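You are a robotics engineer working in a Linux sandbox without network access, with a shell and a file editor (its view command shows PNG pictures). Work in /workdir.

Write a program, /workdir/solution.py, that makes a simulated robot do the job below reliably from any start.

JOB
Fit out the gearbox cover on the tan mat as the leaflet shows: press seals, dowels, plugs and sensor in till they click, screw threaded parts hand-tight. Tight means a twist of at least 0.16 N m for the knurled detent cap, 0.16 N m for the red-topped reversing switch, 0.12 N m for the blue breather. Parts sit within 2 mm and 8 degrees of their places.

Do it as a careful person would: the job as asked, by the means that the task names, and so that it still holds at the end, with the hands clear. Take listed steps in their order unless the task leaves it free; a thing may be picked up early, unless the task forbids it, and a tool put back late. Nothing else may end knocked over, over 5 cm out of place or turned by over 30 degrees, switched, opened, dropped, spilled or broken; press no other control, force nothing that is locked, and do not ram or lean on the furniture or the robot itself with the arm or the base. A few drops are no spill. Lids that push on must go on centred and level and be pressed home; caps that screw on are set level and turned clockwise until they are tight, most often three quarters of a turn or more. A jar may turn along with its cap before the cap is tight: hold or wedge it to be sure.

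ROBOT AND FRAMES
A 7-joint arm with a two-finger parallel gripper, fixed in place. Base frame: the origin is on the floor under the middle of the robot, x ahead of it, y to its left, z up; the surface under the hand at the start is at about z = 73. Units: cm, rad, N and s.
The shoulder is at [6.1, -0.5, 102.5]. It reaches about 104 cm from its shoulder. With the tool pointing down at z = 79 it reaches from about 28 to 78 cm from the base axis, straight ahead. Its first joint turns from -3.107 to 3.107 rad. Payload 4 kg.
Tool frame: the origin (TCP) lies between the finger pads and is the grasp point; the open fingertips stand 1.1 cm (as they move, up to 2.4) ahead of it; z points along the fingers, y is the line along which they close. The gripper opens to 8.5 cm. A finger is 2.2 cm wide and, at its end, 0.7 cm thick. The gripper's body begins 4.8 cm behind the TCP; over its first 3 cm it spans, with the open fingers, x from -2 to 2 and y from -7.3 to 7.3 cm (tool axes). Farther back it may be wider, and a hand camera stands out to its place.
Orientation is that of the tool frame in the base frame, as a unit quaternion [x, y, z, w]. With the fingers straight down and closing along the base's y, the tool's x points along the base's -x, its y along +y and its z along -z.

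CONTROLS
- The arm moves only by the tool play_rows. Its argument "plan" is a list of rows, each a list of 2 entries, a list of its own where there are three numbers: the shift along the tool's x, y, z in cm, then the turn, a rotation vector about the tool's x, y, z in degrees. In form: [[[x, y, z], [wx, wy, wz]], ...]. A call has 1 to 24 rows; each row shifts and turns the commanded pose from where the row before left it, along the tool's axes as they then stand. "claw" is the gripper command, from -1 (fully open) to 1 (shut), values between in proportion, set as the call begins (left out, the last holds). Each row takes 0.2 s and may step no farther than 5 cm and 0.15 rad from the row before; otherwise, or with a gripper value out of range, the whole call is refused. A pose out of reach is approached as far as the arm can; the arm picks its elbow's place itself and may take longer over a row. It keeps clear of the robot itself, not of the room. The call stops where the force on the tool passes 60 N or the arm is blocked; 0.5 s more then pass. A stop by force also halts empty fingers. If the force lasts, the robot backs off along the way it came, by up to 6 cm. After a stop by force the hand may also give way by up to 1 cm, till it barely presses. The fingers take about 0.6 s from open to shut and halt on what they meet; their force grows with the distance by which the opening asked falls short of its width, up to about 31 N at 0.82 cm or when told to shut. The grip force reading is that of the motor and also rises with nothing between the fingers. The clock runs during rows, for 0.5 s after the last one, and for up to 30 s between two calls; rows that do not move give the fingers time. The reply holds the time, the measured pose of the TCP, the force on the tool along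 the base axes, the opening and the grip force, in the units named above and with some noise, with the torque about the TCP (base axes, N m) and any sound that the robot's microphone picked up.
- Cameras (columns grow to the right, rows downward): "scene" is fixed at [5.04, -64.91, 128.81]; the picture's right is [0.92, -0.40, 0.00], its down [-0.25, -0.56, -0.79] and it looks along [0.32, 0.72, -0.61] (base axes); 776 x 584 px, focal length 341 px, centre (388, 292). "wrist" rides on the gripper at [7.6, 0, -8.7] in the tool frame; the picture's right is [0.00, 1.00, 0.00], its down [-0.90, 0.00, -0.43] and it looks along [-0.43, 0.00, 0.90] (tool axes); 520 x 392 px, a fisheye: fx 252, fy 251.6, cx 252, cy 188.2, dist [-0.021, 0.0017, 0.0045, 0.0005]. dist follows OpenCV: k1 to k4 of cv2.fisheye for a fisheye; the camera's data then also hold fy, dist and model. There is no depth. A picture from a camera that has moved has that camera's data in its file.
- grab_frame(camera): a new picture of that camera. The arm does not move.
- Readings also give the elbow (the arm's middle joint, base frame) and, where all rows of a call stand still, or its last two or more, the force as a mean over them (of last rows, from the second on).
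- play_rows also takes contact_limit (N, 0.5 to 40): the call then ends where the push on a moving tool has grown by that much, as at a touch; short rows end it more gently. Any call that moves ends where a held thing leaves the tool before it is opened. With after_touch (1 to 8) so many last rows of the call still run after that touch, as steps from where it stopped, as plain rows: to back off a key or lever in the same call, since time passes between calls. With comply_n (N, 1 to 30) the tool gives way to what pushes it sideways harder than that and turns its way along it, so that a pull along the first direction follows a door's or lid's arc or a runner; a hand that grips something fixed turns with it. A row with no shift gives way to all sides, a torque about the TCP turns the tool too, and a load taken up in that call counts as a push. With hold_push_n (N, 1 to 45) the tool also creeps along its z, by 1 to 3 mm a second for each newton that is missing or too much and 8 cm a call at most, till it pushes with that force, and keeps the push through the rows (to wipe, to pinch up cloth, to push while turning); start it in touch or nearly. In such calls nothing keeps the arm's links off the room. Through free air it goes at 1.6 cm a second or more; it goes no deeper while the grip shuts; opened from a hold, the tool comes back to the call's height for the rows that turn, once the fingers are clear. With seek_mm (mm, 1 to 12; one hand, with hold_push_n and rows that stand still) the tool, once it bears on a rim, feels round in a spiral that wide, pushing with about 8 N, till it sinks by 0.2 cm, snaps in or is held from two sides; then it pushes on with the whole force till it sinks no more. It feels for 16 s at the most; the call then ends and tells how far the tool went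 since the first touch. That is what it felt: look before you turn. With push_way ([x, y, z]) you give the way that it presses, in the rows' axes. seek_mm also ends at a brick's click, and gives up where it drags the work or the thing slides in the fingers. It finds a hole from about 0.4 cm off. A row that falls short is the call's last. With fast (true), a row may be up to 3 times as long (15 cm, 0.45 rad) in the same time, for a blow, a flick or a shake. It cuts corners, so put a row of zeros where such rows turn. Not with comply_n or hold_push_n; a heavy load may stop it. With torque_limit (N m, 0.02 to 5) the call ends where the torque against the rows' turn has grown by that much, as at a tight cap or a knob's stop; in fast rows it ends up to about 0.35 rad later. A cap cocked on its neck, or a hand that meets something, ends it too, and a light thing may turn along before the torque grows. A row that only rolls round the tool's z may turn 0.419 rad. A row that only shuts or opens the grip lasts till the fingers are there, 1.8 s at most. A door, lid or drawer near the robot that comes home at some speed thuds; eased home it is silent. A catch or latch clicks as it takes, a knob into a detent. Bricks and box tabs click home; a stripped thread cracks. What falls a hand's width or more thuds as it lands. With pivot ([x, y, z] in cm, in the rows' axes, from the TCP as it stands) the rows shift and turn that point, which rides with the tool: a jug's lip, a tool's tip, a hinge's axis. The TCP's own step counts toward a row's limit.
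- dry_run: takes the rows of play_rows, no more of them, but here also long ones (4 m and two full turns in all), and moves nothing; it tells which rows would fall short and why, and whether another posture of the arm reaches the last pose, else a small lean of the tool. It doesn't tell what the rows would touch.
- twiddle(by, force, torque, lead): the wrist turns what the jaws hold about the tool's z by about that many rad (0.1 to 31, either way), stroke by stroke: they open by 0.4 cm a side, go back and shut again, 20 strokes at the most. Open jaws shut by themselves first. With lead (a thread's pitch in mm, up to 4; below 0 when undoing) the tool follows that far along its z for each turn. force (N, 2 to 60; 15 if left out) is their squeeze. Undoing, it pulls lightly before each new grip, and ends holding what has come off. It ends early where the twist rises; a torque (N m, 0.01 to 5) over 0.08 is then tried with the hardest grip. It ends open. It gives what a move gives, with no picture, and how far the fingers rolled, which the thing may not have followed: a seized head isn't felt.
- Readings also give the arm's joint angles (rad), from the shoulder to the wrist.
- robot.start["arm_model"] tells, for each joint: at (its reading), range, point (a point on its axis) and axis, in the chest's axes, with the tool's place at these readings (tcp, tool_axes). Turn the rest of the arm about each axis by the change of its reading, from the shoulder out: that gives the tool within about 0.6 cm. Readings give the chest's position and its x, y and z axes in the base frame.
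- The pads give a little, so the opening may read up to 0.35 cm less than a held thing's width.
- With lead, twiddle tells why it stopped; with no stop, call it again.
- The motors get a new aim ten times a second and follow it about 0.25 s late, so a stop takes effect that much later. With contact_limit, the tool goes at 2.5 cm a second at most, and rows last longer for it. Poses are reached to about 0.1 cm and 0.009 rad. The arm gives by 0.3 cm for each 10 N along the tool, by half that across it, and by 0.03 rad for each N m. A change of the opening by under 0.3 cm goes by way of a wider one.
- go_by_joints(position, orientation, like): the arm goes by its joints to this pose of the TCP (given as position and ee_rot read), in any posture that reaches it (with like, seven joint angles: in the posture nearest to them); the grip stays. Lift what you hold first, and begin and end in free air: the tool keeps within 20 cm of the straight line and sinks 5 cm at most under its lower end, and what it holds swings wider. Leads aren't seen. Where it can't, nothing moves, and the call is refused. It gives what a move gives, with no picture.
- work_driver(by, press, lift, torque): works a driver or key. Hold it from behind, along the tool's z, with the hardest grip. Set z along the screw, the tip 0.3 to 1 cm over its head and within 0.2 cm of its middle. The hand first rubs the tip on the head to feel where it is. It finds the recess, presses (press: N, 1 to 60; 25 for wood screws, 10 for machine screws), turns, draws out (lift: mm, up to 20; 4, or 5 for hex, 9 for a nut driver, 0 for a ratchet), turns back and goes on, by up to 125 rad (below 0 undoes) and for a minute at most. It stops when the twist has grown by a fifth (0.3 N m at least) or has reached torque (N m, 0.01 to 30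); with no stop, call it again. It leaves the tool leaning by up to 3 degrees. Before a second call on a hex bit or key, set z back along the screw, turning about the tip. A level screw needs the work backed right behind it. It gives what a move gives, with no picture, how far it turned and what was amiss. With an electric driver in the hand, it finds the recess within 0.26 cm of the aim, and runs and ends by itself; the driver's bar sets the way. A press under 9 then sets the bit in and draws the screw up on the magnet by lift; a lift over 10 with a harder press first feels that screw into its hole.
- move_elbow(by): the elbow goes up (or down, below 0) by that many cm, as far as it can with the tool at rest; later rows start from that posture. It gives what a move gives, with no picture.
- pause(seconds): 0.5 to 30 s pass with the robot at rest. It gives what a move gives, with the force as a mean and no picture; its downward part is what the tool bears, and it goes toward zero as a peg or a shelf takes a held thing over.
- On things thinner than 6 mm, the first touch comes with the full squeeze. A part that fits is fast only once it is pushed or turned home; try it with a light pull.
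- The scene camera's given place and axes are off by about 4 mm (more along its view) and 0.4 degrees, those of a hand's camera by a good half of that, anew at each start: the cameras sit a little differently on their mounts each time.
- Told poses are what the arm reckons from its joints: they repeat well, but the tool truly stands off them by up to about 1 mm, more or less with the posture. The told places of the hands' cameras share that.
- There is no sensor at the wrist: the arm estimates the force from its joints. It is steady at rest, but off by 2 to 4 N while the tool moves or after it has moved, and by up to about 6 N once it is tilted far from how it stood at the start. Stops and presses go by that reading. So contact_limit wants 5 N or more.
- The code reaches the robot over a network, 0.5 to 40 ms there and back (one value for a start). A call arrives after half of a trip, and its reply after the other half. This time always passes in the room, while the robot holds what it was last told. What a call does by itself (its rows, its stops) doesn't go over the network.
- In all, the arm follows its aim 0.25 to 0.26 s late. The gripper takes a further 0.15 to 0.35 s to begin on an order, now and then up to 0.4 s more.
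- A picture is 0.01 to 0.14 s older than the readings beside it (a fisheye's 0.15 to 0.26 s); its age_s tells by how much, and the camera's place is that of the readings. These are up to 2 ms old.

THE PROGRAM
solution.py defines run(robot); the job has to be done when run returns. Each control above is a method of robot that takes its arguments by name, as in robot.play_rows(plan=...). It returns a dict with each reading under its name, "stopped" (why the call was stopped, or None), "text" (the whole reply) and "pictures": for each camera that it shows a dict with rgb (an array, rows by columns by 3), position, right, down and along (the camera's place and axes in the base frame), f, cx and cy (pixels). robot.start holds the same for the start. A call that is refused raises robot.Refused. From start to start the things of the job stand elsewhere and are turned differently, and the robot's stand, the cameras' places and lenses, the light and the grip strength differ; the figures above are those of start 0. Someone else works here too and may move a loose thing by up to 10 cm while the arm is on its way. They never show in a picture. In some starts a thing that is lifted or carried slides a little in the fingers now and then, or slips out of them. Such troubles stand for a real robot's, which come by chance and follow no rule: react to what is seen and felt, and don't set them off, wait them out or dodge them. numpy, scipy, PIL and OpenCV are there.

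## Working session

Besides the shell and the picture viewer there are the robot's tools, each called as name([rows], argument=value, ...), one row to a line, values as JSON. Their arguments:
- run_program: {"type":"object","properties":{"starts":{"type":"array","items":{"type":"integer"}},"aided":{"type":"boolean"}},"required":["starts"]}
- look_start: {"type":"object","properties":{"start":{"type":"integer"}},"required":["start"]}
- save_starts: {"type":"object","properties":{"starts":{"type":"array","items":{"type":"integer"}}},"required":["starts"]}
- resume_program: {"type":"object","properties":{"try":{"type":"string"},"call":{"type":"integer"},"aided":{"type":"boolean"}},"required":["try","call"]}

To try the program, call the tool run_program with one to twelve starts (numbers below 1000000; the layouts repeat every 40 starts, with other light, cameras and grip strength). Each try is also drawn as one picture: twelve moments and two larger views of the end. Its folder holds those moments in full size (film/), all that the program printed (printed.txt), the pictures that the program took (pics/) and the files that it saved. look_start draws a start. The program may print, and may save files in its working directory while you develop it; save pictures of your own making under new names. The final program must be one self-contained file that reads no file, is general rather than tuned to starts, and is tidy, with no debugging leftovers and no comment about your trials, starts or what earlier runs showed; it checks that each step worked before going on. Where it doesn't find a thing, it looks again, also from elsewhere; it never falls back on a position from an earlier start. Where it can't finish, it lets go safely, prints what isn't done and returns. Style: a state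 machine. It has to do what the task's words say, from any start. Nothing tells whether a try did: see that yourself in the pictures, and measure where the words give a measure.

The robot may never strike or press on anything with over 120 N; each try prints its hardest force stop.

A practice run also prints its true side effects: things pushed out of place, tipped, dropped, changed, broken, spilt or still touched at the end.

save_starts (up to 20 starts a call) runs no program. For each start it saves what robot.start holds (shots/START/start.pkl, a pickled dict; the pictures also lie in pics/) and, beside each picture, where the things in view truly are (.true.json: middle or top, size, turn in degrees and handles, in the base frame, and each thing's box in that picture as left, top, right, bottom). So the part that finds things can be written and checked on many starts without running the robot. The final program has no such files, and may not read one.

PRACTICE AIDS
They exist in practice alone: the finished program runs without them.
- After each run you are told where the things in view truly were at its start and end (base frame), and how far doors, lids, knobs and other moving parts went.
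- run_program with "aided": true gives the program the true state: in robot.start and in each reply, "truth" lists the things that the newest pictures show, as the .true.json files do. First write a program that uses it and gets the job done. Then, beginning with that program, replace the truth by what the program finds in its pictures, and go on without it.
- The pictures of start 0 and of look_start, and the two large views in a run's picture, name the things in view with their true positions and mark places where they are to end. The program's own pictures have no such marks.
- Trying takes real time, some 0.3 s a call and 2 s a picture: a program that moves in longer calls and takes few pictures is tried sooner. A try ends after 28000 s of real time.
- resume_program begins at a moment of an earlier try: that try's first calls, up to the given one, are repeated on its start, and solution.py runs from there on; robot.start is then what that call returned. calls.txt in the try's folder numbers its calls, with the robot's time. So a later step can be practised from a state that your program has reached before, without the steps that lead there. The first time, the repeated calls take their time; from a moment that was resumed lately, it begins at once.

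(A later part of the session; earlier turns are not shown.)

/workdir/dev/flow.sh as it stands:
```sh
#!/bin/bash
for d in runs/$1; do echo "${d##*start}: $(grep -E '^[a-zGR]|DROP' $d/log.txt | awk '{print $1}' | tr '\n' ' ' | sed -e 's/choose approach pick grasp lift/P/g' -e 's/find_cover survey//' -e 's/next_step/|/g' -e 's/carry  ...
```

```bash
cd /workdir; cp -r src dev/src_030; ls src; wc -l src/*.py; cat build.sh; dev/flow.sh '030_*' | tail -60
```

```text
10_base.py
20_world.py
30_vision.py
35_search.py
40_plan.py
50_job.py
  403 src/10_base.py
  299 src/20_world.py
  264 src/30_vision.py
  230 src/35_search.py
  293 src/40_plan.py
  558 src/50_job.py
 2047 total
#!/bin/sh
# build.sh [dev files...]: concatenates the sources (and optional dev add-ons) into solution.py
cd /workdir && cat src/*.py "$@" > solution.py && python3 -c "import solution" && rm -rf __pycache__ && wc -l solution.py
296: |.|.|.|.|.|.|.|.|.|.|.|.|.|.|.|finish report 
301: |.|.|:|P lost search choose inspect .|.|.|.|.|.|.|.|.|.|.|.|finish report 
306: |:|.|.|.|.|.|.|.|:|:|.|.|.|.|.|finish report 
307: |.|.|.|.|.|.|.|.|.|.|.|.|.|.|.|finish report 
308: |.|.|.|.|:|.|.|choose inspect P set_down inspect .|.|.|.|.|.|.|.|finish report 
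309: |.|.|.|.|:|.|:|.|.|.|.|.|.|.|.|finish report 
310: |.|.|.|.|.|.|.|:|:|.|.|.|.|.|.|finish report 
311: |.|.|.|:|.|.|.|:|.|.|.|.|.|.|.|finish report 
312: |choose approach pick grasp search .|.|.|.|.|.|.|.|.|:|.|.|.|.|.|finish report 
313: |.|.|.|P set_down P lost search choose inspect .|:|.|:|:|.|.|.|.|.|.|.|finish report 
314: |.|P carry lost search choose inspect P set_down inspect .|.|.|:|.|.|.|P carry lost search choose approach choose approach pick grasp search choose inspect P set_down inspect P C take_out set_down inspect .|.|.|.|.|choose approach .|:|finish report 
317: |:|.|.|.|.|.|:|.|P set_down lost search choose inspect P set_down inspect P set_down inspect .|.|choose approach inspect .|P set_down inspect .|.|.|.|finish report 
```

```bash
cd /workdir; cat src/10_base.py
```

```text
"""Fit out the gearbox cover in the order of its leaflet.

Units are cm, rad and N. The cover's frame has its origin midway between the dowel
bores, x towards the leaflet and y to the left; heights are those of the base frame.
"""
from collections import namedtuple

import cv2
import numpy as np
from scipy.optimize import least_squares
from scipy.spatial.transform import Rotation

TABLE = 73.0
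UP = np.array([0.0, 0.0, 1.0])

Bore = namedtuple("Bore", "x y rim radius boss")
BORES = {
    "large": Bore(0.2, 8.8, 76.94, 2.41, 3.0),
    "small": Bore(3.4, 1.6, 76.94, 1.81, 2.4),
    "detent": Bore(5.0, -4.6, 78.54, 0.79, 1.5),
    "vent": Bore(1.2, -9.8, 78.23, 0.65, 1.2),
    "switch": Bore(-5.2, -11.2, 77.62, 0.85, 1.6),
    "sensor": Bore(-1.8, -3.6, 78.02, 0.85, 1.4),
    "dowel 1": Bore(-5.8, 12.7, 77.33, 0.73, 1.3),
    "dowel 2": Bore(5.8, -12.7, 77.33, 0.73, 1.3),
    "port 1": Bore(6.4, 6.2, 77.23, 1.07, 1.6),
    "port 2": Bore(-6.0, 7.0, 77.23, 1.07, 1.6),
    "port 3": Bore(-5.2, 1.8, 77.23, 1.07, 1.6),
}


# ---------------------------------------------------------------- geometry

def wrap(angle):
    return (angle + np.pi) % (2 * np.pi) - np.pi


def turn_z(angle):
    c, s = np.cos(angle), np.sin(angle)
    return np.array([[c, -s, 0.0], [s, c, 0.0], [0.0, 0.0, 1.0]])


def flat(angle):
    return np.array([np.cos(angle), np.sin(angle), 0.0])


def at_height(point, z):
    return np.array([point[0], point[1], z], float)


def ring(count):
    angles = np.linspace(0, 2 * np.pi, count, endpoint=False)
    return np.stack([np.cos(angles), np.sin(angles), 0 * angles], 1)


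def box_points(xs, ys, zs, step):
    """A grid of points that fills a box."""
    axes = [np.linspace(a, b, int(abs(b - a) / step) + 2) for a, b in (xs, ys, zs)]
    return np.stack(np.meshgrid(*axes), -1).reshape(-1, 3)


def level_grid(reach, step):
    values = np.arange(-reach, reach + step / 2, step)
    return np.stack(np.meshgrid(values, values, [0.0]), -1).reshape(-1, 3)


class Frame:
    """A level frame: a place on the floor plan and a turn about the vertical."""

    def __init__(self, x, y, angle):
        self.origin, self.angle, self.axes = np.array([x, y, 0.0]), angle, turn_z(angle)

    def to_base(self, points):
        return np.asarray(points, float) @ self.axes.T + self.origin

    def to_local(self, points):
        return (np.asarray(points, float) - self.origin) @ self.axes


# ---------------------------------------------------------------- the arm

SHOULDER = np.array([6.1, -0.5, 102.5])
WRIST_TO_TCP = 30.95
UPPER_ARM, FOREARM = 42.1, 31.4
ARM_SPAN, SPARE_SPAN = (24.0, 72.0), 0.7
MAX_SWIVEL, MAX_BEND = 2.6, 1.95
FULL_OPENING = 8.5

# Heading is the direction in which the hand camera stands off the tool's axis;
# tilt swings the fingers towards that side, about the line along which they close.
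Pose = namedtuple("Pose", "point heading tilt")


def tool_axes(heading, tilt):
    c, s = np.cos(tilt), np.sin(tilt)
    return turn_z(heading) @ np.array([[c, 0.0, s], [0.0, -1.0, 0.0], [s, 0.0, -c]])


def bearing_of(point):
    return np.arctan2(point[1] - SHOULDER[1], point[0] - SHOULDER[0])


def wrist_of(pose):
    return pose.point - WRIST_TO_TCP * tool_axes(pose.heading, pose.tilt)[:, 2]


def reachable(pose, stretch=0.0):
    """Whether the arm reaches a pose with its elbow up, within the range of its wrist."""
    wrist = wrist_of(pose)
    span, bearing = np.linalg.norm(wrist - SHOULDER), bearing_of(wrist)
    if not ARM_SPAN[0] < span < ARM_SPAN[1] + stretch or abs(pose.heading - bearing) > MAX_SWIVEL:
        return False
    slope = (np.arcsin((wrist[2] - SHOULDER[2]) / span)
             - np.arccos((span ** 2 + FOREARM ** 2 - UPPER_ARM ** 2) / (2 * span * FOREARM)))
    forearm = np.cos(slope) * flat(bearing) + np.sin(slope) * UP
    return forearm @ (pose.point - wrist) > WRIST_TO_TCP * np.cos(MAX_BEND)


def within_reach(pose):
    """The pose, shifted level by as much as the arm's length asks."""
    x, y, z = wrist_of(pose) - SHOULDER
    limits = np.sqrt(np.maximum(np.square(np.add(ARM_SPAN, [0, SPARE_SPAN])) - z * z, 1))
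    out = np.hypot(x, y)
    return shifted(pose, np.array([x, y, 0]) * (np.clip(out, *limits) / out - 1))


def fingertip(opening):
    """How far the fingertips stand ahead of the TCP."""
    return np.sqrt(32.5 - (opening / 2 - 0.63) ** 2) - 3.3


def between(a, b, share):
    return Pose(*(u + (v - u) * share for u, v in zip(a, b)))


def shifted(pose, shift):
    return pose._replace(point=pose.point + shift)


class Arm:
    """Moves the tool through poses and keeps the newest readings."""

    STILL = [[0.0, 0.0, 0.0], [0.0, 0.0, 0.0]]

    def __init__(self, robot):
        self.robot = robot
        self.sounds = []
        self.read(robot.start)

    def read(self, reply, last_heading=None):
        """The heading is counted on from the last one, or else from the wrist joint's angle."""
        self.point = np.array(reply["position"], float)
        self.axes = Rotation.from_quat(reply["ee_rot"]).as_matrix()
        self.opening, self.squeeze = reply["grip_width"], reply["grip_force"]
        self.joints = reply["joint angles"]
        self.stopped = reply["stopped"]
        self.sounds += [line for line in reply["text"].split("\n") if line.startswith("heard")]
        heading = np.arctan2(self.axes[0, 1], -self.axes[1, 1])
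        expected = bearing_of(self.point) + self.joints[6] if last_heading is None else last_heading
        heading = expected + wrap(heading - expected)
        tilt = np.arctan2(self.axes[:, 2] @ flat(heading), -self.axes[2, 2])
        self.pose = Pose(self.point, heading, tilt)

    def heard(self, *words):
        return any(word in sound for sound in self.sounds for word in words)

    def play(self, rows, opening=None, **options):
        if opening is not None:
            options["claw"] = float(np.clip(1 - 2 * opening / FULL_OPENING, -1, 1))
        for first in range(0, len(rows), 24):
            self.read(self.robot.play_rows(plan=rows[first:first + 24], **options), self.pose.heading)
            if self.stopped:
                return False
        return True

    def wait(self, rows=1, **options):
        return self.play([self.STILL] * rows, **options)

    def go(self, *poses, step=4.5, rest=0, **options):
        """Along straight lines through the poses; False if the call was stopped."""
        poses = (self.pose,) + poses
        lengths = [max(np.linalg.norm(b.point - a.point) / step,
                       np.hypot(b.heading - a.heading, b.tilt - a.tilt) / 0.125) + 1e-6
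                   for a, b in zip(poses, poses[1:])]
        way = np.r_[0, np.cumsum(lengths)]
        table = np.array([np.r_[pose.point, pose.heading, pose.tilt] for pose in poses])
        rows, point, axes = [], self.point, self.axes
        for at in np.linspace(0, way[-1], int(way[-1]) + 2)[1:]:
            via = np.array([np.interp(at, way, column) for column in table.T])
            spin = Rotation.from_matrix(axes.T @ tool_axes(*via[3:])).as_rotvec()
            spin *= min(1.0, 0.148 / (np.linalg.norm(spin) + 1e-9))
            rows.append([(axes.T @ (via[:3] - point)).tolist(), np.degrees(spin).tolist()])
            point, axes = via[:3], axes @ Rotation.from_rotvec(spin).as_matrix()
        return self.play(rows + [self.STILL] * rest, **options)

    def back_off(self, distance, step, **options):
        """Straight back along the fingers, whichever way the hand leans."""
        count = int(np.ceil(distance / step))
        return self.play([[[0.0, 0.0, -distance / count], [0.0, 0.0, 0.0]]] * count, **options)

    def settle(self, pose, within=0.05):
        """Works off what friction leaves of a move."""
        for _ in range(3):
            if np.linalg.norm((self.point - pose.point)[:2]) < within:
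                break
            self.go(pose)

    def unfold(self, point):
        """To a point in free air, with the elbow up and the wrist joint in mid-range."""
        heading = bearing_of(point)
        try:
            self.read(self.robot.go_by_joints(
                position=[float(v) for v in point],
                orientation=Rotation.from_matrix(tool_axes(heading, 0)).as_quat().tolist(),
                like=[float(heading), 0.3, 0.0, 1.5, 0.0, 1.3, 0.0]))
        except self.robot.Refused:
            self.go(Pose(point, heading, 0.0))


# ---------------------------------------------------------------- the hand camera

def finger_boxes(opening):
    """The gripper's moving parts as (x, y, z) ranges in the tool frame."""
    half, tip = opening / 2, fingertip(opening)
    for side in (-1, 1):
        for wide, inner, outer, low, high in ((1.1, 0.0, 0.7, 0.0, 3.8),
                                              (1.1, 0.7, 1.35, 0.65, 2.0),
                                              (1.2, 0.7, 1.9, 2.0, 3.2),
                                              (1.35, 0.7, 2.5, 3.2, 4.4),
                                              (1.95, 0.1, 1.4, 3.85, 5.3)):
            yield (-wide, wide), (side * (half + inner), side * (half + outer)), (tip - high, tip - low)


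class View:
    """One picture of the hand camera. The mount is its shift and turn from the told place."""

    def __init__(self, picture, arm, mount):
        self.picture = picture
        self.rgb = np.asarray(picture["rgb"])
        self.grey = np.log(cv2.GaussianBlur(self.rgb.mean(2, np.float32), (0, 0), 0.6) + 12)
        self.pose, self.tool, self.opening = arm.pose, (arm.point, arm.axes), arm.opening
        self.remount(mount)
        self.free = self.unblocked()

    def remount(self, mount):
        told = np.stack([self.picture[key] for key in ("right", "down", "along")], 1)
        self.eye = self.picture["position"] + told @ mount[:3]
        self.axes = told @ Rotation.from_rotvec(mount[3:]).as_matrix()

    def lens(self, angle):
        k, square = self.picture["dist"], angle * angle
        return 1 + square * (k[0] + square * (k[1] + square * (k[2] + square * k[3])))

    def project(self, points):
        p, pic = (points - self.eye) @ self.axes, self.picture
        off = np.hypot(p[..., 0], p[..., 1]) + 1e-9
        angle = np.minimum(np.arctan2(off, p[..., 2]), 1.5)
        scale = angle * self.lens(angle) / off
        return np.stack([pic["cx"] + pic["f"] * scale * p[..., 0],
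                         pic["cy"] + pic["fy"] * scale * p[..., 1]], -1)

    def rays(self, pixels):
        pic = self.picture
        x, y = (pixels[..., 0] - pic["cx"]) / pic["f"], (pixels[..., 1] - pic["cy"]) / pic["fy"]
        angle = bent = np.hypot(x, y) + 1e-9
        for _ in range(3):
            angle = bent / self.lens(angle)
        scale = np.sin(angle) / bent
        return np.stack([x * scale, y * scale, np.cos(angle)], -1) @ self.axes.T

    def on_level(self, pixels, z):
        rays = self.rays(pixels)
        return self.eye + rays * ((z - self.eye[2]) / np.minimum(rays[..., 2], -1e-3))[..., None]

    def unblocked(self):
        """The pixels that show neither the gripper nor the lens's dark rim."""
        rows, columns = self.grey.shape
        free = np.zeros((rows, columns), np.uint8)
        cv2.circle(free, (int(self.picture["cx"]), int(self.picture["cy"])), 258, 1, -1)
        free[[0, -1]] = free[:, [0, -1]] = 0
        point, axes = self.tool
        knuckle = fingertip(self.opening) - 4.3
        links = [((-2.0, 2.0), (y, y + 2.5), (-9.0, knuckle)) for y in (-7.5, -5.0, 2.5, 5.0)]
        links.append(((-2.0, 2.0), (-2.5, 2.5), (-9.0, -4.6)))
        for box in links + list(finger_boxes(self.opening)):
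            pixels = self.project(point + box_points(*box, 2.0) @ axes.T)
            cv2.fillConvexPoly(free, cv2.convexHull(pixels.round().astype(np.int32)), 0)
        return cv2.erode(free, np.ones((5, 5), np.uint8)).astype(np.float32)

    def sees(self, pixels):
        return sample(self.free, pixels) > 0.99


def sample(image, pixels, method=cv2.INTER_LINEAR):
    """Interpolated values of an image at an array of pixel places."""
    shape, count = pixels.shape[:-1], pixels[..., 0].size
    grid = np.zeros((count // 1024 + 1, 1024, 2), np.float32)
    grid.reshape(-1, 2)[:count] = pixels.reshape(-1, 2)
    values = cv2.remap(image, grid, None, method)
    return values.reshape(-1, *image.shape[2:])[:count].reshape(shape + image.shape[2:])


# ---------------------------------------------------------------- finding the cover

def bore_centre(cover, name):
    bore = BORES[name]
    return cover.to_base([bore.x, bore.y, bore.rim])


def search_cover(view):
    """Matches the pattern of dark bores; gives the best frame and its score."""
    cell, half = 0.25, 220
    corner = view.on_level(np.array([view.picture["cx"], view.picture["cy"] - 30]), 77.4)[:2] - half * cell
    x, y = np.meshgrid(*(corner[:, None] + cell * np.arange(2 * half)))
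    maps = {}
    for name, bore in BORES.items():
        pixels = view.project(np.stack([x, y, 0 * x + bore.rim], -1))
        grey, seen = sample(view.grey, pixels), view.sees(pixels)
        sides = []
        for way in ring(8):
            grid = np.zeros((41, 41), np.float32)
            for radius, sign in ((bore.radius + 0.25, 1), (bore.radius - 0.4, -1)):
                column, row = (20 + way[:2] * radius / cell).round().astype(int)
                grid[row, column] += sign
            sides.append(cv2.filter2D(grey, -1, grid))
        contrast = np.sort(sides, 0)[:3].mean(0)
        maps[name] = np.clip(contrast / (0.15 if bore.radius > 1.5 else 0.35), 0, 1) * seen
    maps = {name: cv2.dilate(m.astype(np.float32), np.ones((3, 3))) + 0.2 * m.astype(np.float32)
            for name, m in maps.items()}
    best = (-1.0, None)
    for angle in np.radians(np.arange(-180, 180, 1.5)):
        total = np.zeros((2 * half - 120,) * 2, np.float32)
        for name, bore in BORES.items():
            column, row = (60 + turn_z(angle)[:2, :2] @ [bore.x, bore.y] / cell).round().astype(int)
            total += maps[name][row:row + len(total), column:column + len(total)]
        _, score, _, place = cv2.minMaxLoc(total)
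        if score > best[0]:
            best = (score, Frame(*(corner + (np.array(place) + 60) * cell), angle))
    return best[1], best[0] / (1.2 * len(BORES))


def rim_shift(view, cover):
    """The level shift of the cover at which its rims stand out best in one picture."""
    shifts, total = level_grid(1.8, 0.15), 0
    for name, bore in BORES.items():
        outer, inner = (view.project(bore_centre(cover, name) + shifts[:, None] + radius * ring(16))
                        for radius in (bore.radius + 0.15, bore.radius - 0.15))
        contrast = np.tanh((sample(view.grey, outer) - sample(view.grey, inner)) / 0.4)
        total = total + (contrast * view.sees(outer) * view.sees(inner)).sum(1)
    return shifts[total.argmax()]


def rim_pixels(view, centre, radius, reach):
    """Where a bore's dark inside meets its bright rim, within reach of the expected circle."""
    ways, radii = ring(32), radius + np.linspace(-reach, reach, 25)
    pixels = view.project(centre + ways[:, None] * radii[:, None])
    slope = np.gradient(np.exp(sample(view.grey, pixels)), axis=1)
    peak = slope.max(1, keepdims=True)
    weight = np.clip(slope - 0.6 * peak, 0, None) + 1e-9
    good = (view.sees(pixels).all(1) & (peak[:, 0] > 0.35 * np.median(peak))
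            & (peak[:, 0] > 0) & (abs(slope.argmax(1) - 12) < 12))
    found = (weight * radii).sum(1) / weight.sum(1)
    return view.project(centre + ways * found[:, None])[good]


def rim_misfit(view, pixels, centre, radius):
    """Distances in pixels of rim points from a circle; blur may widen all of them alike."""
    off = np.linalg.norm(view.on_level(pixels, centre[2]) - centre, axis=1) - radius
    return (off - 0.8 * off.mean()) * view.picture["f"] / np.linalg.norm(centre - view.eye)


def fit_cover(views, cover, mount):
    """Refines the cover's frame and the camera's mount together.

    Also gives how far the picture that agrees least would have the cover shifted.
    """
    values = np.r_[cover.origin[:2], cover.angle, mount]
    spread = np.r_[[0.3] * 3, [0.004] * 3]

    def apply(values):
        for view in views:
            view.remount(values[3:])
        return Frame(*values[:3])

    def misfit(values):
        frame = apply(values)
        parts = [rim_misfit(view, pixels, bore_centre(frame, name), BORES[name].radius)
                 for view, name, pixels in rims]
        return np.concatenate(parts + [values[3:] / spread])

    for reach in (0.45, 0.4, 0.3, 0.2):
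        frame = apply(values)
        shifts = [rim_shift(view, frame) if reach > 0.35 else 0 for view in views]
        rims = [(view, name, rim_pixels(view, bore_centre(frame, name) + shift, bore.radius, reach))
                for view, shift in zip(views, shifts) for name, bore in BORES.items()]
        rims = [rim for rim in rims if len(rim[2]) >= 26]
        if len(rims) < 5:
            return cover, mount, np.inf
        values = least_squares(misfit, values, loss="soft_l1", f_scale=0.3,
                               x_scale=np.r_[0.1, 0.1, 0.01, spread], max_nfev=15).x
    frame = apply(values)
    facing = [view for view in views if np.linalg.norm((view.eye - frame.origin)[:2]) < 12]
    return frame, values[3:], max((np.linalg.norm(rim_shift(view, frame)) for view in facing), default=0.0)
```

```bash
cd /workdir; cat src/20_world.py
```

```text
# ---------------------------------------------------------------- the parts

# A part is a stack of convex prisms on its own z axis, with its foot at the origin.
# The marks are discs on a prism's upper and lower face, as (radius, look).
Prism = namedtuple("Prism", "outline low high wall face above below", defaults=[(), ()])
CIRCLE = ring(20)[:, :2]


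class Kind:
    """A kind of part.

    Width is what the jaws close on, hold the fingertips' height above the foot, flats the
    angle between the ways in which the jaws can close, rests the slopes of its axis when it lies.
    It counts as upside down where its edges fit better that way by more than the turnover factor.
    """

    def __init__(self, name, stack, width=0.0, hold=0.0, flats=0.0, rests=(0.0,), turnover=None):
        self.name, self.stack, self.length = name, stack, stack[-1].high
        self.width, self.hold, self.flats, self.rests, self.turnover = width, hold, flats, rests, turnover
        self.waist = next(prism for prism in stack if prism.high > hold)
        self.head = max((self.waist.low + self.waist.high) / 2, min(1.45, self.length - 0.6))
        self.reversible = len(stack) == 1 and stack[0].above == stack[0].below
        self.looks = {look for prism in stack for look in (prism.wall, prism.face, *dict(prism.above).values())}


def drum(radius, *rest):
    return Prism(radius * CIRCLE, *rest)


def block(xs, ys, low, high, wall, face):
    corners = [(xs[0], ys[0]), (xs[1], ys[0]), (xs[1], ys[1]), (xs[0], ys[1])]
    return Prism(np.array(corners), low, high, wall, face)


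def bearing(name, radius, height, hole):
    marks = (radius - 0.28, "cage"), (hole + 0.28, "steel"), (hole, "hole")
    return Kind(name, [drum(radius, 0, height, "mirror", "steel", marks, marks)], 2 * radius, 0.75)


def seal(name, radius, height, hole, look):
    above, below = [(hole, "hole")], [(radius - 0.4, look), (hole, "hole")]
    return Kind(name, [drum(radius, 0, height, look, look, above, below)], 2 * radius, 0.4, turnover=1.17)


EAR = np.vstack([1.2 * ring(20)[:11] @ turn_z(np.pi / 2).T,
                 0.7 * ring(12)[:7] @ turn_z(-np.pi / 2).T + [2.1, 0, 0]])[:, :2]
LARGE_BEARING = bearing("large ball bearing", 2.35, 1.5, 1.2)
SMALL_BEARING = bearing("small ball bearing", 1.75, 1.4, 0.8)
LARGE_SEAL = seal("large oil seal", 2.85, 1.2, 1.15, "brown")
SMALL_SEAL = seal("small oil seal", 2.25, 1.1, 0.85, "black")
PLUNGER = Kind("detent plunger",
               [drum(0.73, 0, 1.1, "mirror", "steel"), drum(0.41, 1.1, 3.8, "stem", "steel")],
               0.82, 2.55, rests=(-0.12,))
SPRING = Kind("green detent spring",
              [drum(0.7, 0, 2.6, "green", "green", [(0.45, "hole")], [(0.45, "hole")])], 1.42, 1.55)
CAP = Kind("knurled detent cap",
           [drum(1.53, 0, 2.7, "knurl", "brass", [], [(1.15, "brass")])], 3.08, 1.2, turnover=1.45)
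BREATHER = Kind("blue breather",
                [drum(0.55, 0, 1.1, "stem", "steel"), drum(0.85, 1.1, 1.95, "stem", "steel"),
                 drum(1.25, 1.95, 3.15, "blue", "blue"), drum(0.8, 3.15, 3.4, "blue", "blue")],
                2.48, 2.0, rests=(0.0, 0.35))
SWITCH = Kind("red-topped reversing switch",
              [drum(0.8, 0, 0.9, "stem", "steel"),
               Prism(1.56 * ring(6)[:, :2], 0.9, 2.2, "mirror", "steel"),
               drum(0.9, 2.2, 3.3, "red", "red")],
              2.68, 1.15, flats=np.pi / 3, rests=(0.0, -0.33, 0.72))
SENSOR = Kind("black speed sensor",
              [drum(0.8, 0, 1.7, "black", "black"), Prism(EAR, 1.7, 2.1, "black", "black"),
               block((-0.75, 0.75), (-0.9, 0.9), 2.1, 3.6, "black", "black"),
               block((-0.5, 0.5), (-0.7, 0.7), 3.6, 4.4, "grey", "grey")],
              1.65, 2.4, flats=np.pi / 2, rests=(-0.14,))
DOWEL = Kind("hollow dowel", [drum(0.7, 0, 2.2, "black", "black")], 1.4, 1.3)
PLUG = Kind("yellow port plug",
            [drum(1.0, 0, 0.85, "yellow", "yellow"), drum(1.5, 0.85, 1.7, "yellow", "yellow", [(1.22, "cup")])],
            2.96, 0.92, rests=(0.0, 0.6), turnover=0.92)


class Part:
    """A part where it was seen: the middle of its foot, and its axes as columns."""

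    def __init__(self, kind, foot, axes=np.eye(3), score=0.0, shown=0.0):
        self.kind, self.foot, self.axes = kind, np.array(foot, float), axes
        self.score, self.shown = score, shown
        self.middle = self.foot + axes[:, 2] * kind.length / 2
        self.corners = np.vstack([self.place(p.outline, z) for p in kind.stack for z in (p.low, p.high)])
        self.floor = self.corners[:, 2].min()
        self.on_mat = abs(self.floor - TABLE) < 1e-3
        self.standing = self.on_mat and axes[2, 2] > 0.999
        (x, y), radius = cv2.minEnclosingCircle(self.corners[:, :2].astype(np.float32))
        self.post = x, y, radius, self.corners[:, 2].max()

    def place(self, outline, z):
        return self.foot + np.c_[outline, np.full(len(outline), z)] @ self.axes.T

    def moved(self, shift, score=0.0, shown=0.0):
        return Part(self.kind, self.foot + shift, self.axes, score, shown)

    def flipped(self):
        return Part(self.kind, 2 * self.middle - self.foot, self.axes * [1, -1, -1], self.score, self.shown)

    def girth(self, way):
        """How wide it is along a direction where the jaws take it."""
        return np.ptp(self.place(self.kind.waist.outline, 0.0) @ way)

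    def turned(self, angle, pivot):
        return Part(self.kind, pivot + turn_z(angle) @ (self.foot - pivot), turn_z(angle) @ self.axes)


# ---------------------------------------------------------------- the station

# Fixed things in the cover's frame, as x range, y range and top.
PLATE = ((-9.2, 9.2), (-15.2, 15.2), 73.7)
CASTING = ((-8.0, 8.0), (-14.2, 14.2), 76.2)
RACK = ((-8.0, 9.5), (-22.4, -18.8), 74.5)
SURROUNDINGS = (((-40.0, 40.0), (-120.0, -39.0), 84.0), ((33.0, 60.0), (-120.0, 120.0), 200.0),
                ((9.0, 32.0), (50.0, 120.0), 100.0))
MAT = ((-21.5, 31.5), (-36.0, 35.9))
OTHER_MAT = ((-21.5, 31.5), (37.9, 120.0))
BENCH = ((-22.4, 32.4), (-36.9, 49.0))
LEAFLET_HALF, LEAFLET_DEPTH, LEAFLET_TOP, LEAFLET_LEAN = 21.0, 19.3, 99.5, np.radians(30)


def inside(points, xs, ys, margin=0.0):
    return ((points[..., 0] > xs[0] + margin) & (points[..., 0] < xs[1] - margin)
            & (points[..., 1] > ys[0] + margin) & (points[..., 1] < ys[1] - margin))


class Solid:
    """A box that stands on the table, its front leaning back by an angle."""

    def __init__(self, frame, xs, ys, top, lean=0.0):
        normals = np.array([[-np.cos(lean), 0, np.sin(lean)], [1, 0, 0], [0, -1, 0], [0, 1, 0], [0, 0, 1]])
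        corners = np.array([[xs[0], ys[0], TABLE], [xs[1], ys[1], top]])[[0, 1, 0, 1, 1]]
        self.normals = normals @ frame.axes.T
        self.offsets = (self.normals * frame.to_base(corners)).sum(1)

    def gap(self, points, stretch=1.0):
        """Signed distance, in which height above the top counts by the stretch."""
        off = points @ self.normals.T - self.offsets
        off[..., -1] *= stretch
        return np.linalg.norm(np.maximum(off, 0), axis=-1) + np.minimum(off.max(-1), 0)

    def hides(self, eye, points, margin=0.0):
        """Whether it stands between the eye and the points."""
        enter, leave = 0.0, 1.0
        for normal, offset in zip(self.normals, self.offsets + margin):
            along = (points - eye) @ normal + 1e-9
            share = (offset - eye @ normal) / along
            enter = np.maximum(enter, np.where(along < 0, share, 0))
            leave = np.minimum(leave, np.where(along > 0, share, 1))
        return enter < leave


def post_gap(points, x, y, radius, top, stretch):
    """Signed distance from an upright cylinder."""
    side, above = np.hypot(points[..., 0] - x, points[..., 1] - y) - radius, (points[..., 2] - top) * stretch
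    return np.hypot(np.maximum(side, 0), np.maximum(above, 0)) + np.minimum(np.maximum(side, above), 0)


def hand_points(opening):
    """The hand as balls in the tool frame: their middles and radii."""
    fingers = np.vstack([box_points(*box, 1.1) for box in finger_boxes(opening)])
    swing = 0.58 - np.arcsin((opening / 2 - 0.57) / 5.75)
    joints = np.array([[opening / 2 + 2.55, fingertip(opening) - 5.1],
                       [3.06 + 3.17 * np.cos(swing), -8.35 + 3.17 * np.sin(swing)], [3.06, -8.35]])
    links = np.vstack([np.linspace(joints[0], joints[1], 6), np.linspace(joints[1], joints[2], 4)])
    balls = [(x, side * y, z, 0.7) for x in (-0.75, 0.75) for side in (-1, 1) for y, z in links]
    balls += [(x, y, z, 1.3) for x in (-0.8, 0.8) for y in (-2.4, -0.8, 0.8, 2.4) for z in (-5.9, -7.5)]
    balls += [(0, 0, z, 4.6) for z in (-12, -15, -19, -24, -29, -33)]
    balls += [(x, y, -9.6, 2.2) for x in (4.5, 7.8) for y in (-0.8, 0.8)]
    balls += [(5.6, y, -17.5, 2.4) for y in (-3, 0, 3)]
    balls = np.vstack([np.c_[fingers, np.zeros(len(fingers))], balls])
    return balls[:, :3], balls[:, 3]


def in_base(poses, points):
    """Points of the tool frame at each of the poses."""
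    return np.array([pose.point + points @ tool_axes(pose.heading, pose.tilt).T for pose in poses])


def densely(poses):
    """The path through the poses in short steps that the arm can reach."""
    path = []
    for a, b in zip(poses, poses[1:]):
        turn = np.hypot(b.heading - a.heading, b.tilt - a.tilt)
        count = int(np.ceil(max(np.linalg.norm(b.point - a.point) / 2.0, turn / 0.06) - 1e-6))
        path += [within_reach(between(a, b, (i + 1) / count)) for i in range(count)]
    return path


class Station:
    """What is known of the room: the cover, the leaflet, the other mat's kit, and loose and fitted parts.

    Shunned are the poses that have failed in this step, missed the parts that were not where they seemed.
    """

    def __init__(self, cover):
        self.cover = cover
        self.fixtures = [Solid(cover, *box) for box in (PLATE, CASTING, RACK)]
        self.surroundings = [Solid(cover, *box) for box in SURROUNDINGS]
        self.bosses = [Part(Kind(name, [drum(bore.boss, 0, bore.rim - CASTING[2], "steel", "steel")]),
                            at_height(bore_centre(cover, name), CASTING[2])) for name, bore in BORES.items()]
        self.loose, self.fitted, self.shunned, self.missed = [], [], [], []
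        self.place_leaflet(10.5, 0.0, 0.0, LEAFLET_HALF + 11)
        self.place_foreign([], OTHER_MAT[1][0] + 3)

    def place_leaflet(self, x, y, angle, half=LEAFLET_HALF):
        frame = Frame(*self.cover.to_base([x, y, 0])[:2], self.cover.angle + angle)
        self.leaflet = Solid(frame, (0, LEAFLET_DEPTH), (-half, half), LEAFLET_TOP, LEAFLET_LEAN)

    def place_foreign(self, things, known_to=BENCH[1][1]):
        """The other mat's things as far as they are known; the rest of it is kept clear of as a whole."""
        self.foreign = things
        self.unknown = Solid(self.cover, OTHER_MAT[0], (known_to, OTHER_MAT[1][1]), TABLE + 3.5)

    def can_hold(self, part):
        """Whether a part could be where it seems to be; only a seal can share the place of a fitted bearing."""
        def kinds_there(others):
            return [other.kind for other in others if np.linalg.norm(other.middle - part.middle) < 1.3]

        fitted = [other for other in self.fitted if other.kind in SOFT or part.kind not in SOFT]
        return (inside(self.cover.to_local(part.middle), *BENCH)
                and all(solid.gap(part.middle) > 0 for solid in (self.leaflet, self.fixtures[1], self.unknown))
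                and not kinds_there(self.loose + fitted) and kinds_there(self.missed).count(part.kind) < 2)

    def at_bore(self, name):
        """A bore's boss and the parts that are in it."""
        centre = bore_centre(self.cover, name)
        return [part for part in self.bosses + self.fitted if np.linalg.norm((part.foot - centre)[:2]) < 0.5]

    def gap(self, points, skip=(), stretch=1.0):
        """Distance of points from all that stands on the table."""
        solids = self.fixtures + self.surroundings + [self.leaflet, self.unknown]
        gaps = [solid.gap(points, stretch) for solid in solids]
        posts = [part.post for part in self.bosses + self.loose + self.fitted + self.foreign if part not in skip]
        low = points[..., 2].min()
        return np.min(gaps + [post_gap(points, *post, stretch) for post in posts if post[3] > low - 4], 0)

    def room(self, poses, opening, skip=(), stretch=4.0):
        """For each pose, the hand's distance from the nearest thing.

        Heights are known better than places, so that under the fingers counts by the stretch.
        """
        middles, radii = hand_points(opening)
        points, sharp = in_base(poses, middles), radii == 0
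        gaps = self.gap(points, skip, np.where(sharp, stretch, 1))
        return (np.minimum(gaps, (points[..., 2] - TABLE) * np.where(sharp, 6, 1)) - radii).min(1)

    def viewpoint(self, target, distance, swivel=0.0):
        """A free pose from which the camera looks down at a point as steeply as it can."""
        eye, sight = np.array([7.6, 0, -8.7]), np.array([-0.21, 0, 0.978])
        options = []
        for farther in (0, 5, 10, 16):
            for off in np.radians(np.arange(-90, 91, 15)):
                for tilt in np.radians(np.arange(0, 49, 6)):
                    heading = bearing_of(target) + swivel + off
                    point = target - tool_axes(heading, tilt) @ (eye + (distance + farther) * sight)
                    pose = Pose(point, heading, tilt)
                    if reachable(pose):
                        options.append((abs(tilt - 0.2) + 0.3 * abs(off) + 0.05 * farther, pose))
        options.sort(key=lambda option: option[0])
        return next((pose for _, pose in options if self.room([pose], FULL_OPENING)[0] > 2.5), None)

    def route(self, start, goal, opening, load=None):
        """A path to the goal over the things in between, as low as is safe.

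        The load is the held part's corners in the tool frame.
        """
        def room(poses):
            gaps = self.room(poses, opening, stretch=1.0)
            return gaps if load is None else np.minimum(gaps, self.gap(in_base(poses, load)).min(1))

        ends = room([start, goal]) - 0.1
        front = [self.cover.to_base([min(x, -2.0), y, 0])
                 for x, y, _ in (self.cover.to_local(pose.point) for pose in (start, goal))]
        detours = [[], front[:1], front[1:], front]
        lowest = min(start.point[2], goal.point[2])
        if np.linalg.norm((goal.point - start.point)[:2]) > 8:
            hanging = hand_points(opening)[0] if load is None else load
            drop = max(pose.point[2] - in_base([pose], hanging)[..., 2].min() for pose in (start, goal))
            lowest = max(lowest, TABLE + (5 if load is None else 3) + drop)
        best = (-np.inf, [])
        for lift, detour in ((lift, d) for lift in np.arange(0, 30, 1.5) for d in detours[:1 + 3 * (lift > 7)]):
            height = lowest + lift
            stops = [start.point] + detour + [goal.point]
            way = np.r_[0, np.cumsum([np.linalg.norm((b - a)[:2]) + 1e-3 for a, b in zip(stops, stops[1:])])]
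            poses = [between(start, goal, share) for share in way / way[-1]]
            poses = [pose._replace(point=at_height(stop, max(height, pose.point[2])))
                     for pose, stop in zip(poses, stops)]
            path = densely([start] + poses + [goal]) or [goal]
            need = [end + 0.25 * np.linalg.norm([via.point - pose.point for via in path], axis=1)
                    for end, pose in zip(ends, (start, goal))]
            spare = (room(path) - np.minimum(np.minimum(*need), 1.0)).min()
            if spare >= 0:
                return path
            best = max(best, (spare, path), key=lambda option: option[0])
        return best[1]
```

```bash
cd /workdir; head -300 src/50_job.py
```

```text
# ---------------------------------------------------------------- the job

COVER_VIEWS = (((-1, -7, 77), 19, -1.5), ((-1, 7, 77), 19, -1.5), ((-2, 0, 77), 25, 0.0),
               ((-1, 7, 77), 19, 1.5), ((-1, -7, 77), 19, 1.5))
MAT_VIEWS = tuple(((x, y, TABLE), 28, 0.0) for x, y in ((16, 30), (-10, 26), (-15, 0), (-10, -26), (14, -29)))
CLOSE_VIEWS = tuple(((x, y, TABLE), 22, swivel) for x, y, swivel in (
    (22, 30, -0.4), (6, 28, 0.5), (-12, 30, 0.5), (-14, 12, -0.8), (-14, -8, 0.8), (-14, -28, -0.5),
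    (0, -17, 0.6), (4, -30, -0.5), (22, -29, 0.4), (10, -7, 0.0), (10, 8, 0.0)))
TOUCH = 6
WIDTH_PLAY = 0.27
HARD_SQUEEZE = 8
PRESSES = (14, 26, 40)
MAX_TRIES, MAX_FAULTS = 20, 5
CLEAR_HEIGHT = 95.0
THREAD_LEAD = 1.5


class Job:
    """A state machine: each state does one thing, checks it and returns the next state."""

    def __init__(self, robot):
        self.robot, self.arm = robot, Arm(robot)
        self.mount = np.zeros(6)
        self.station, self.bare_views, self.bare_with = None, [], []
        self.todo, self.undone = list(STEPS), []
        self.step = self.part = self.grip = None
        self.trusted, self.inspected = [], []
        self.held = self.target = self.released = None
        self.tries = self.searches = self.offers = self.faults = 0
        self.fast = self.failed = False

    def run(self):
        state = self.find_cover
        while state:
            try:
                state = state()
            except Exception as fault:
                state = self.recover(fault)

    # ------------------------------------------------------------ tools of the states

    def look(self):
        return View(self.robot.grab_frame(camera="wrist")["pictures"]["wrist"], self.arm, self.mount)

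    def move(self, *poses, **options):
        """A move through free air, taken up again once if it is stopped with an empty hand."""
        return self.arm.go(*poses, **options) or (not self.held and self.arm.go(poses[-1], **options))

    def travel(self, goal, opening=None, rest=0):
        load = self.held.part.corners if self.held else None
        path = self.station.route(self.arm.pose, goal, max(self.arm.opening, opening or 0), load)
        self.move(*path, step=2.2 if self.held else 4.5, opening=opening, rest=rest)
        return np.linalg.norm(self.arm.point - goal.point) < 1.5

    def straighten(self, slack):
        """Brings the arm back to its plain posture if its elbow or wrist has wandered farther than the slack."""
        arm = self.arm
        if max(abs(arm.joints[2]), abs(arm.joints[4]), 1.1 - arm.joints[5]) > slack:
            rest = at_height(SHOULDER + 42 * flat(bearing_of(self.station.cover.origin)), 104)
            self.travel(Pose(rest, arm.pose.heading, 0.0))
            arm.unfold(rest)

    def look_from(self, pose):
        self.straighten(0.8)
        self.travel(pose, FULL_OPENING, rest=2)
        return self.look()

    def tour(self, sights):
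        """Pictures of points in the cover's frame, each from a distance and with a swivel."""
        station = self.station
        poses = [station.viewpoint(station.cover.to_base(point), *rest) for point, *rest in sights]
        return [self.look_from(pose) for pose in poses if pose]

    def scenes(self, sights):
        return [Scene(view, self.station) for view in self.tour(sights)]

    def scenes_round(self, point):
        x, y, _ = self.station.cover.to_local(point)
        return self.scenes([((x + off, y, TABLE), 22, swivel) for off, swivel in ((2, -1.0), (-2, 1.0))])

    def missing(self):
        """The kinds that are still needed and whose place is not known."""
        kinds = [step.kind for step in self.todo]
        for part in self.station.loose:
            if part.kind in kinds:
                kinds.remove(part.kind)
        return kinds

    def review(self, scenes):
        """Forgets the parts that have left their places on the mat; True if all are there."""
        loose, gone = self.station.loose, []
        for part in (part for part in loose if part.on_mat):
            for scene in scenes:
                scene.explain([other for other in loose if other is not part])
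            near = [scene for scene in scenes if scene.shows_well(part)]
            if near and not still_there(best_shift(near, part, level_grid(0.4, 0.1))):
                gone.append(part)
        self.station.loose = [part for part in loose if part not in gone]
        return not gone

    def take_stock(self, scenes):
        """Brings the list of loose parts up to date; a repeated search makes do with a fainter match."""
        self.review(scenes)
        if self.step and self.step.kind in self.missing():
            part = find_fallen(scenes, self.station, self.step.kind, strictness=0.5 if self.searches > 1 else 1.0)
            self.station.loose += [part] if part else []
        self.station.loose += find_parts(scenes, self.station, self.missing())

    def confirm(self, part):
        """Notes a loose part whose stance needs no closer look."""
        self.station.loose.append(part)
        self.inspected.append(part)

    def holding(self):
        arm, held = self.arm, self.held
        return arm.squeeze > 0.7 if held.kind in SOFT else arm.opening > min(0.5 * held.width, 0.6)

    def close_on(self, kind, width):
        """Shuts the jaws, only lightly on rubber."""
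        self.arm.wait(3, opening=width - 1.3 if kind in SOFT else 0.0)

    def off_bore(self, part):
        return np.linalg.norm((part.middle - bore_centre(self.station.cover, self.step.bore))[:2])

    def reseating(self):
        """The state that deals with a part which has fallen into its own bore."""
        return self.recentre if self.step.kind in SOFT else self.press

    def foot_height(self):
        return self.held.at(self.arm.pose).foot[2]

    def feel_down(self, pose, depth, force, step=0.2):
        """From a pose straight down till the push has grown by the force; True at a touch."""
        return not self.arm.go(shifted(pose, -depth * UP), step=step, contact_limit=force)

    def let_go(self, play=0.9):
        """Opens a little and draws the hand back."""
        self.arm.wait(3, opening=self.held.width + play if self.held else None)
        self.held = None
        self.arm.back_off(2.0, 1.0)
        self.move(within_reach(backed(self.arm.pose, 2)), step=2.0)

    # ------------------------------------------------------------ getting to know the station

    def find_cover(self):
        arm = self.arm
        cover, score = search_cover(View(self.robot.start["pictures"]["wrist"], arm, self.mount))
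        first = bearing_of(cover.origin) if score > 0.5 else 0.4
        arm.go(within_reach(arm.pose._replace(point=at_height(arm.point, 110))), opening=FULL_OPENING)
        arm.unfold(at_height(SHOULDER + 40 * flat(first), 110))
        for bearing in first + np.array([0, -0.5, -1.0, -1.5, 0.5, 1.0]):
            arm.go(Pose(at_height(SHOULDER + 54 * flat(bearing), 106), bearing, 0.25), rest=2)
            view = self.look()
            cover, score = search_cover(view)
            if score > 0.6:
                cover, self.mount, _ = fit_cover([view], cover, self.mount)
                self.station = Station(cover)
                return self.survey
        return self.finish

    def survey(self):
        self.bare_views = self.tour(COVER_VIEWS)
        views = self.bare_views + self.tour(MAT_VIEWS)
        cover, self.mount, error = fit_cover(views, self.station.cover, self.mount)
        if error > 0.5:
            self.tries += 1
            return self.find_cover if self.tries < 3 else self.finish
        self.station = Station(cover)
        leaflet = find_leaflet([Scene(view, self.station) for view in views], cover)
        if leaflet:
            self.station.place_leaflet(*leaflet)
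        scenes = [Scene(view, self.station) for view in views]
        self.take_stock(scenes)
        self.station.place_foreign(find_foreign(scenes, self.station))
        if self.missing():
            self.take_stock(self.scenes(CLOSE_VIEWS))
        self.trusted = list(self.station.loose)
        return self.next_step

    def search(self):
        """Looks for what has gone: round the hand, on the cover, ever more widely, and last by touch in its bore."""
        station = self.station
        scenes = self.scenes_round(self.arm.point)
        compared = [Scene(self.look_from(view.pose), station, view, self.bare_with) for view in self.bare_views]
        self.searches += 1
        self.take_stock(scenes + compared + (self.scenes(MAT_VIEWS) if self.searches % 3 == 0 else []))
        for sights in (MAT_VIEWS, CLOSE_VIEWS):
            if self.missing():
                self.take_stock(self.scenes(sights) + compared)
        if any(part.kind is self.step.kind for part in station.loose):
            return self.choose
        self.tries += MAX_TRIES // 3
        if self.tries > MAX_TRIES:
            return self.give_up("it was not found")
        return self.reseating() if self.released and self.step.kind is not SPRING else self.search

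    def inspect(self):
        """Looks closely at a part that does not stand as it should, from two sides.

        The ends of a lying cap look alike, so that it is taken to point as it did.
        """
        station, part = self.station, self.part
        scenes = self.scenes_round(part.middle)
        station.loose = [other for other in station.loose if other is not part]
        found = find_fallen(scenes, station, part.kind, [part])
        if not found:
            station.missed.append(part)
            return self.search
        self.confirm(found.flipped() if part.kind is CAP and found.axes[:2, 2] @ part.axes[:2, 2] < -0.5 else found)
        return self.choose

    # ------------------------------------------------------------ one step of the leaflet

    def next_step(self):
        if not self.todo:
            return self.finish
        if self.step and self.step.kind is SMALL_SEAL:
            self.bare_views, self.bare_with = self.tour(COVER_VIEWS), list(self.station.fitted)
        self.step, self.released = self.todo[0], None
        self.station.shunned, self.station.missed = [], []
        self.tries = self.searches = 0
        if any(step.bore == self.step.bore for step, _ in self.undone):
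            return self.give_up("the part below it is not in")
        return self.choose

    def choose(self):
        """Chooses a part and a grip; one that has fallen onto something comes first."""
        self.tries += 1
        if self.tries > MAX_TRIES:
            return self.give_up("it took too many tries")
        parts = [part for part in self.station.loose if part.kind is self.step.kind]
        if not parts:
            return self.search
        parts = [part for part in parts if not part.on_mat] or parts
        grips = [(best_grip(self.station, part, self.step), part) for part in parts]
        self.grip, self.part = min(grips, key=lambda option: option[0].cost if option[0] else np.inf)
        part = self.part
        doubtful = not part.standing or not self.grip or (part.kind.turnover and part not in self.trusted)
        if part.on_mat and doubtful and part not in self.inspected:
            return self.inspect
        self.straighten(0.5)
        if self.released and self.off_bore(part) < 1 and (not self.grip or part.kind in SOFT and not self.offers):
            self.station.loose.remove(part)
            return self.reseating()
        return self.approach if self.grip else self.sweep

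    def approach(self):
        """Goes to just before the grip and looks whether the part is still as it was seen."""
        station, part = self.station, self.part
        if not self.travel(backed(self.grip.pose, STAND_OFF), self.grip.opening, rest=2):
            station.shunned.append(self.grip.pose)
            self.straighten(0.0)
            return self.choose
        if not part.on_mat:
            return self.pick
        scene = Scene(self.look(), station)
        station.loose.remove(part)
        scene.explain(station.loose)
        self.part = refine([scene], part, 1.0)
        if not still_there(self.part):
            station.missed.append(part)
            return self.search
        if part not in self.inspected and seems_to_lie(scene, self.part):
            return self.inspect
        self.confirm(self.part)
        if not self.review([scene]):
            return self.search
        self.grip = best_grip(station, self.part, self.step)
        if not self.grip or np.linalg.norm(self.part.middle - part.middle) > 0.55:
            return self.choose
        return self.pick

    def sweep(self):
        """Pushes a part out of a tight spot with the shut fingers, or else tries a tight grip."""
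        arm, plan = self.arm, best_sweep(self.station, self.part)
        if not plan:
            self.grip = best_grip(self.station, self.part, self.step, tight=True)
            return self.pick if self.grip else self.give_up("the hand has no room to take it")
        pose, shift = plan
        self.station.shunned.append(pose)
        self.travel(within_reach(shifted(pose, 3 * UP)), 0.0)
        if arm.go(shifted(pose, 2.5 * UP), pose, step=0.5, contact_limit=8):
            arm.go(shifted(pose, shift), step=0.4, contact_limit=12)
        eased = shifted(arm.pose, -0.3 * shift / np.linalg.norm(shift))
        arm.go(eased, within_reach(shifted(eased, 3 * UP)), step=1.0)
        self.station.loose.remove(self.part)
        return self.search

    def pick(self):
        """Brings the fingers round the part."""
        arm, grip = self.arm, self.grip
        self.travel(backed(grip.pose, 4), grip.opening)
        arm.go(backed(grip.pose, 2.2), step=2.0)
        if arm.go(grip.pose, step=0.5, contact_limit=10):
            arm.settle(grip.pose)
        self.station.loose.remove(self.part)
        self.station.shunned.append(grip.pose)
        if np.linalg.norm(arm.point - grip.pose.point) < 0.6:
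```

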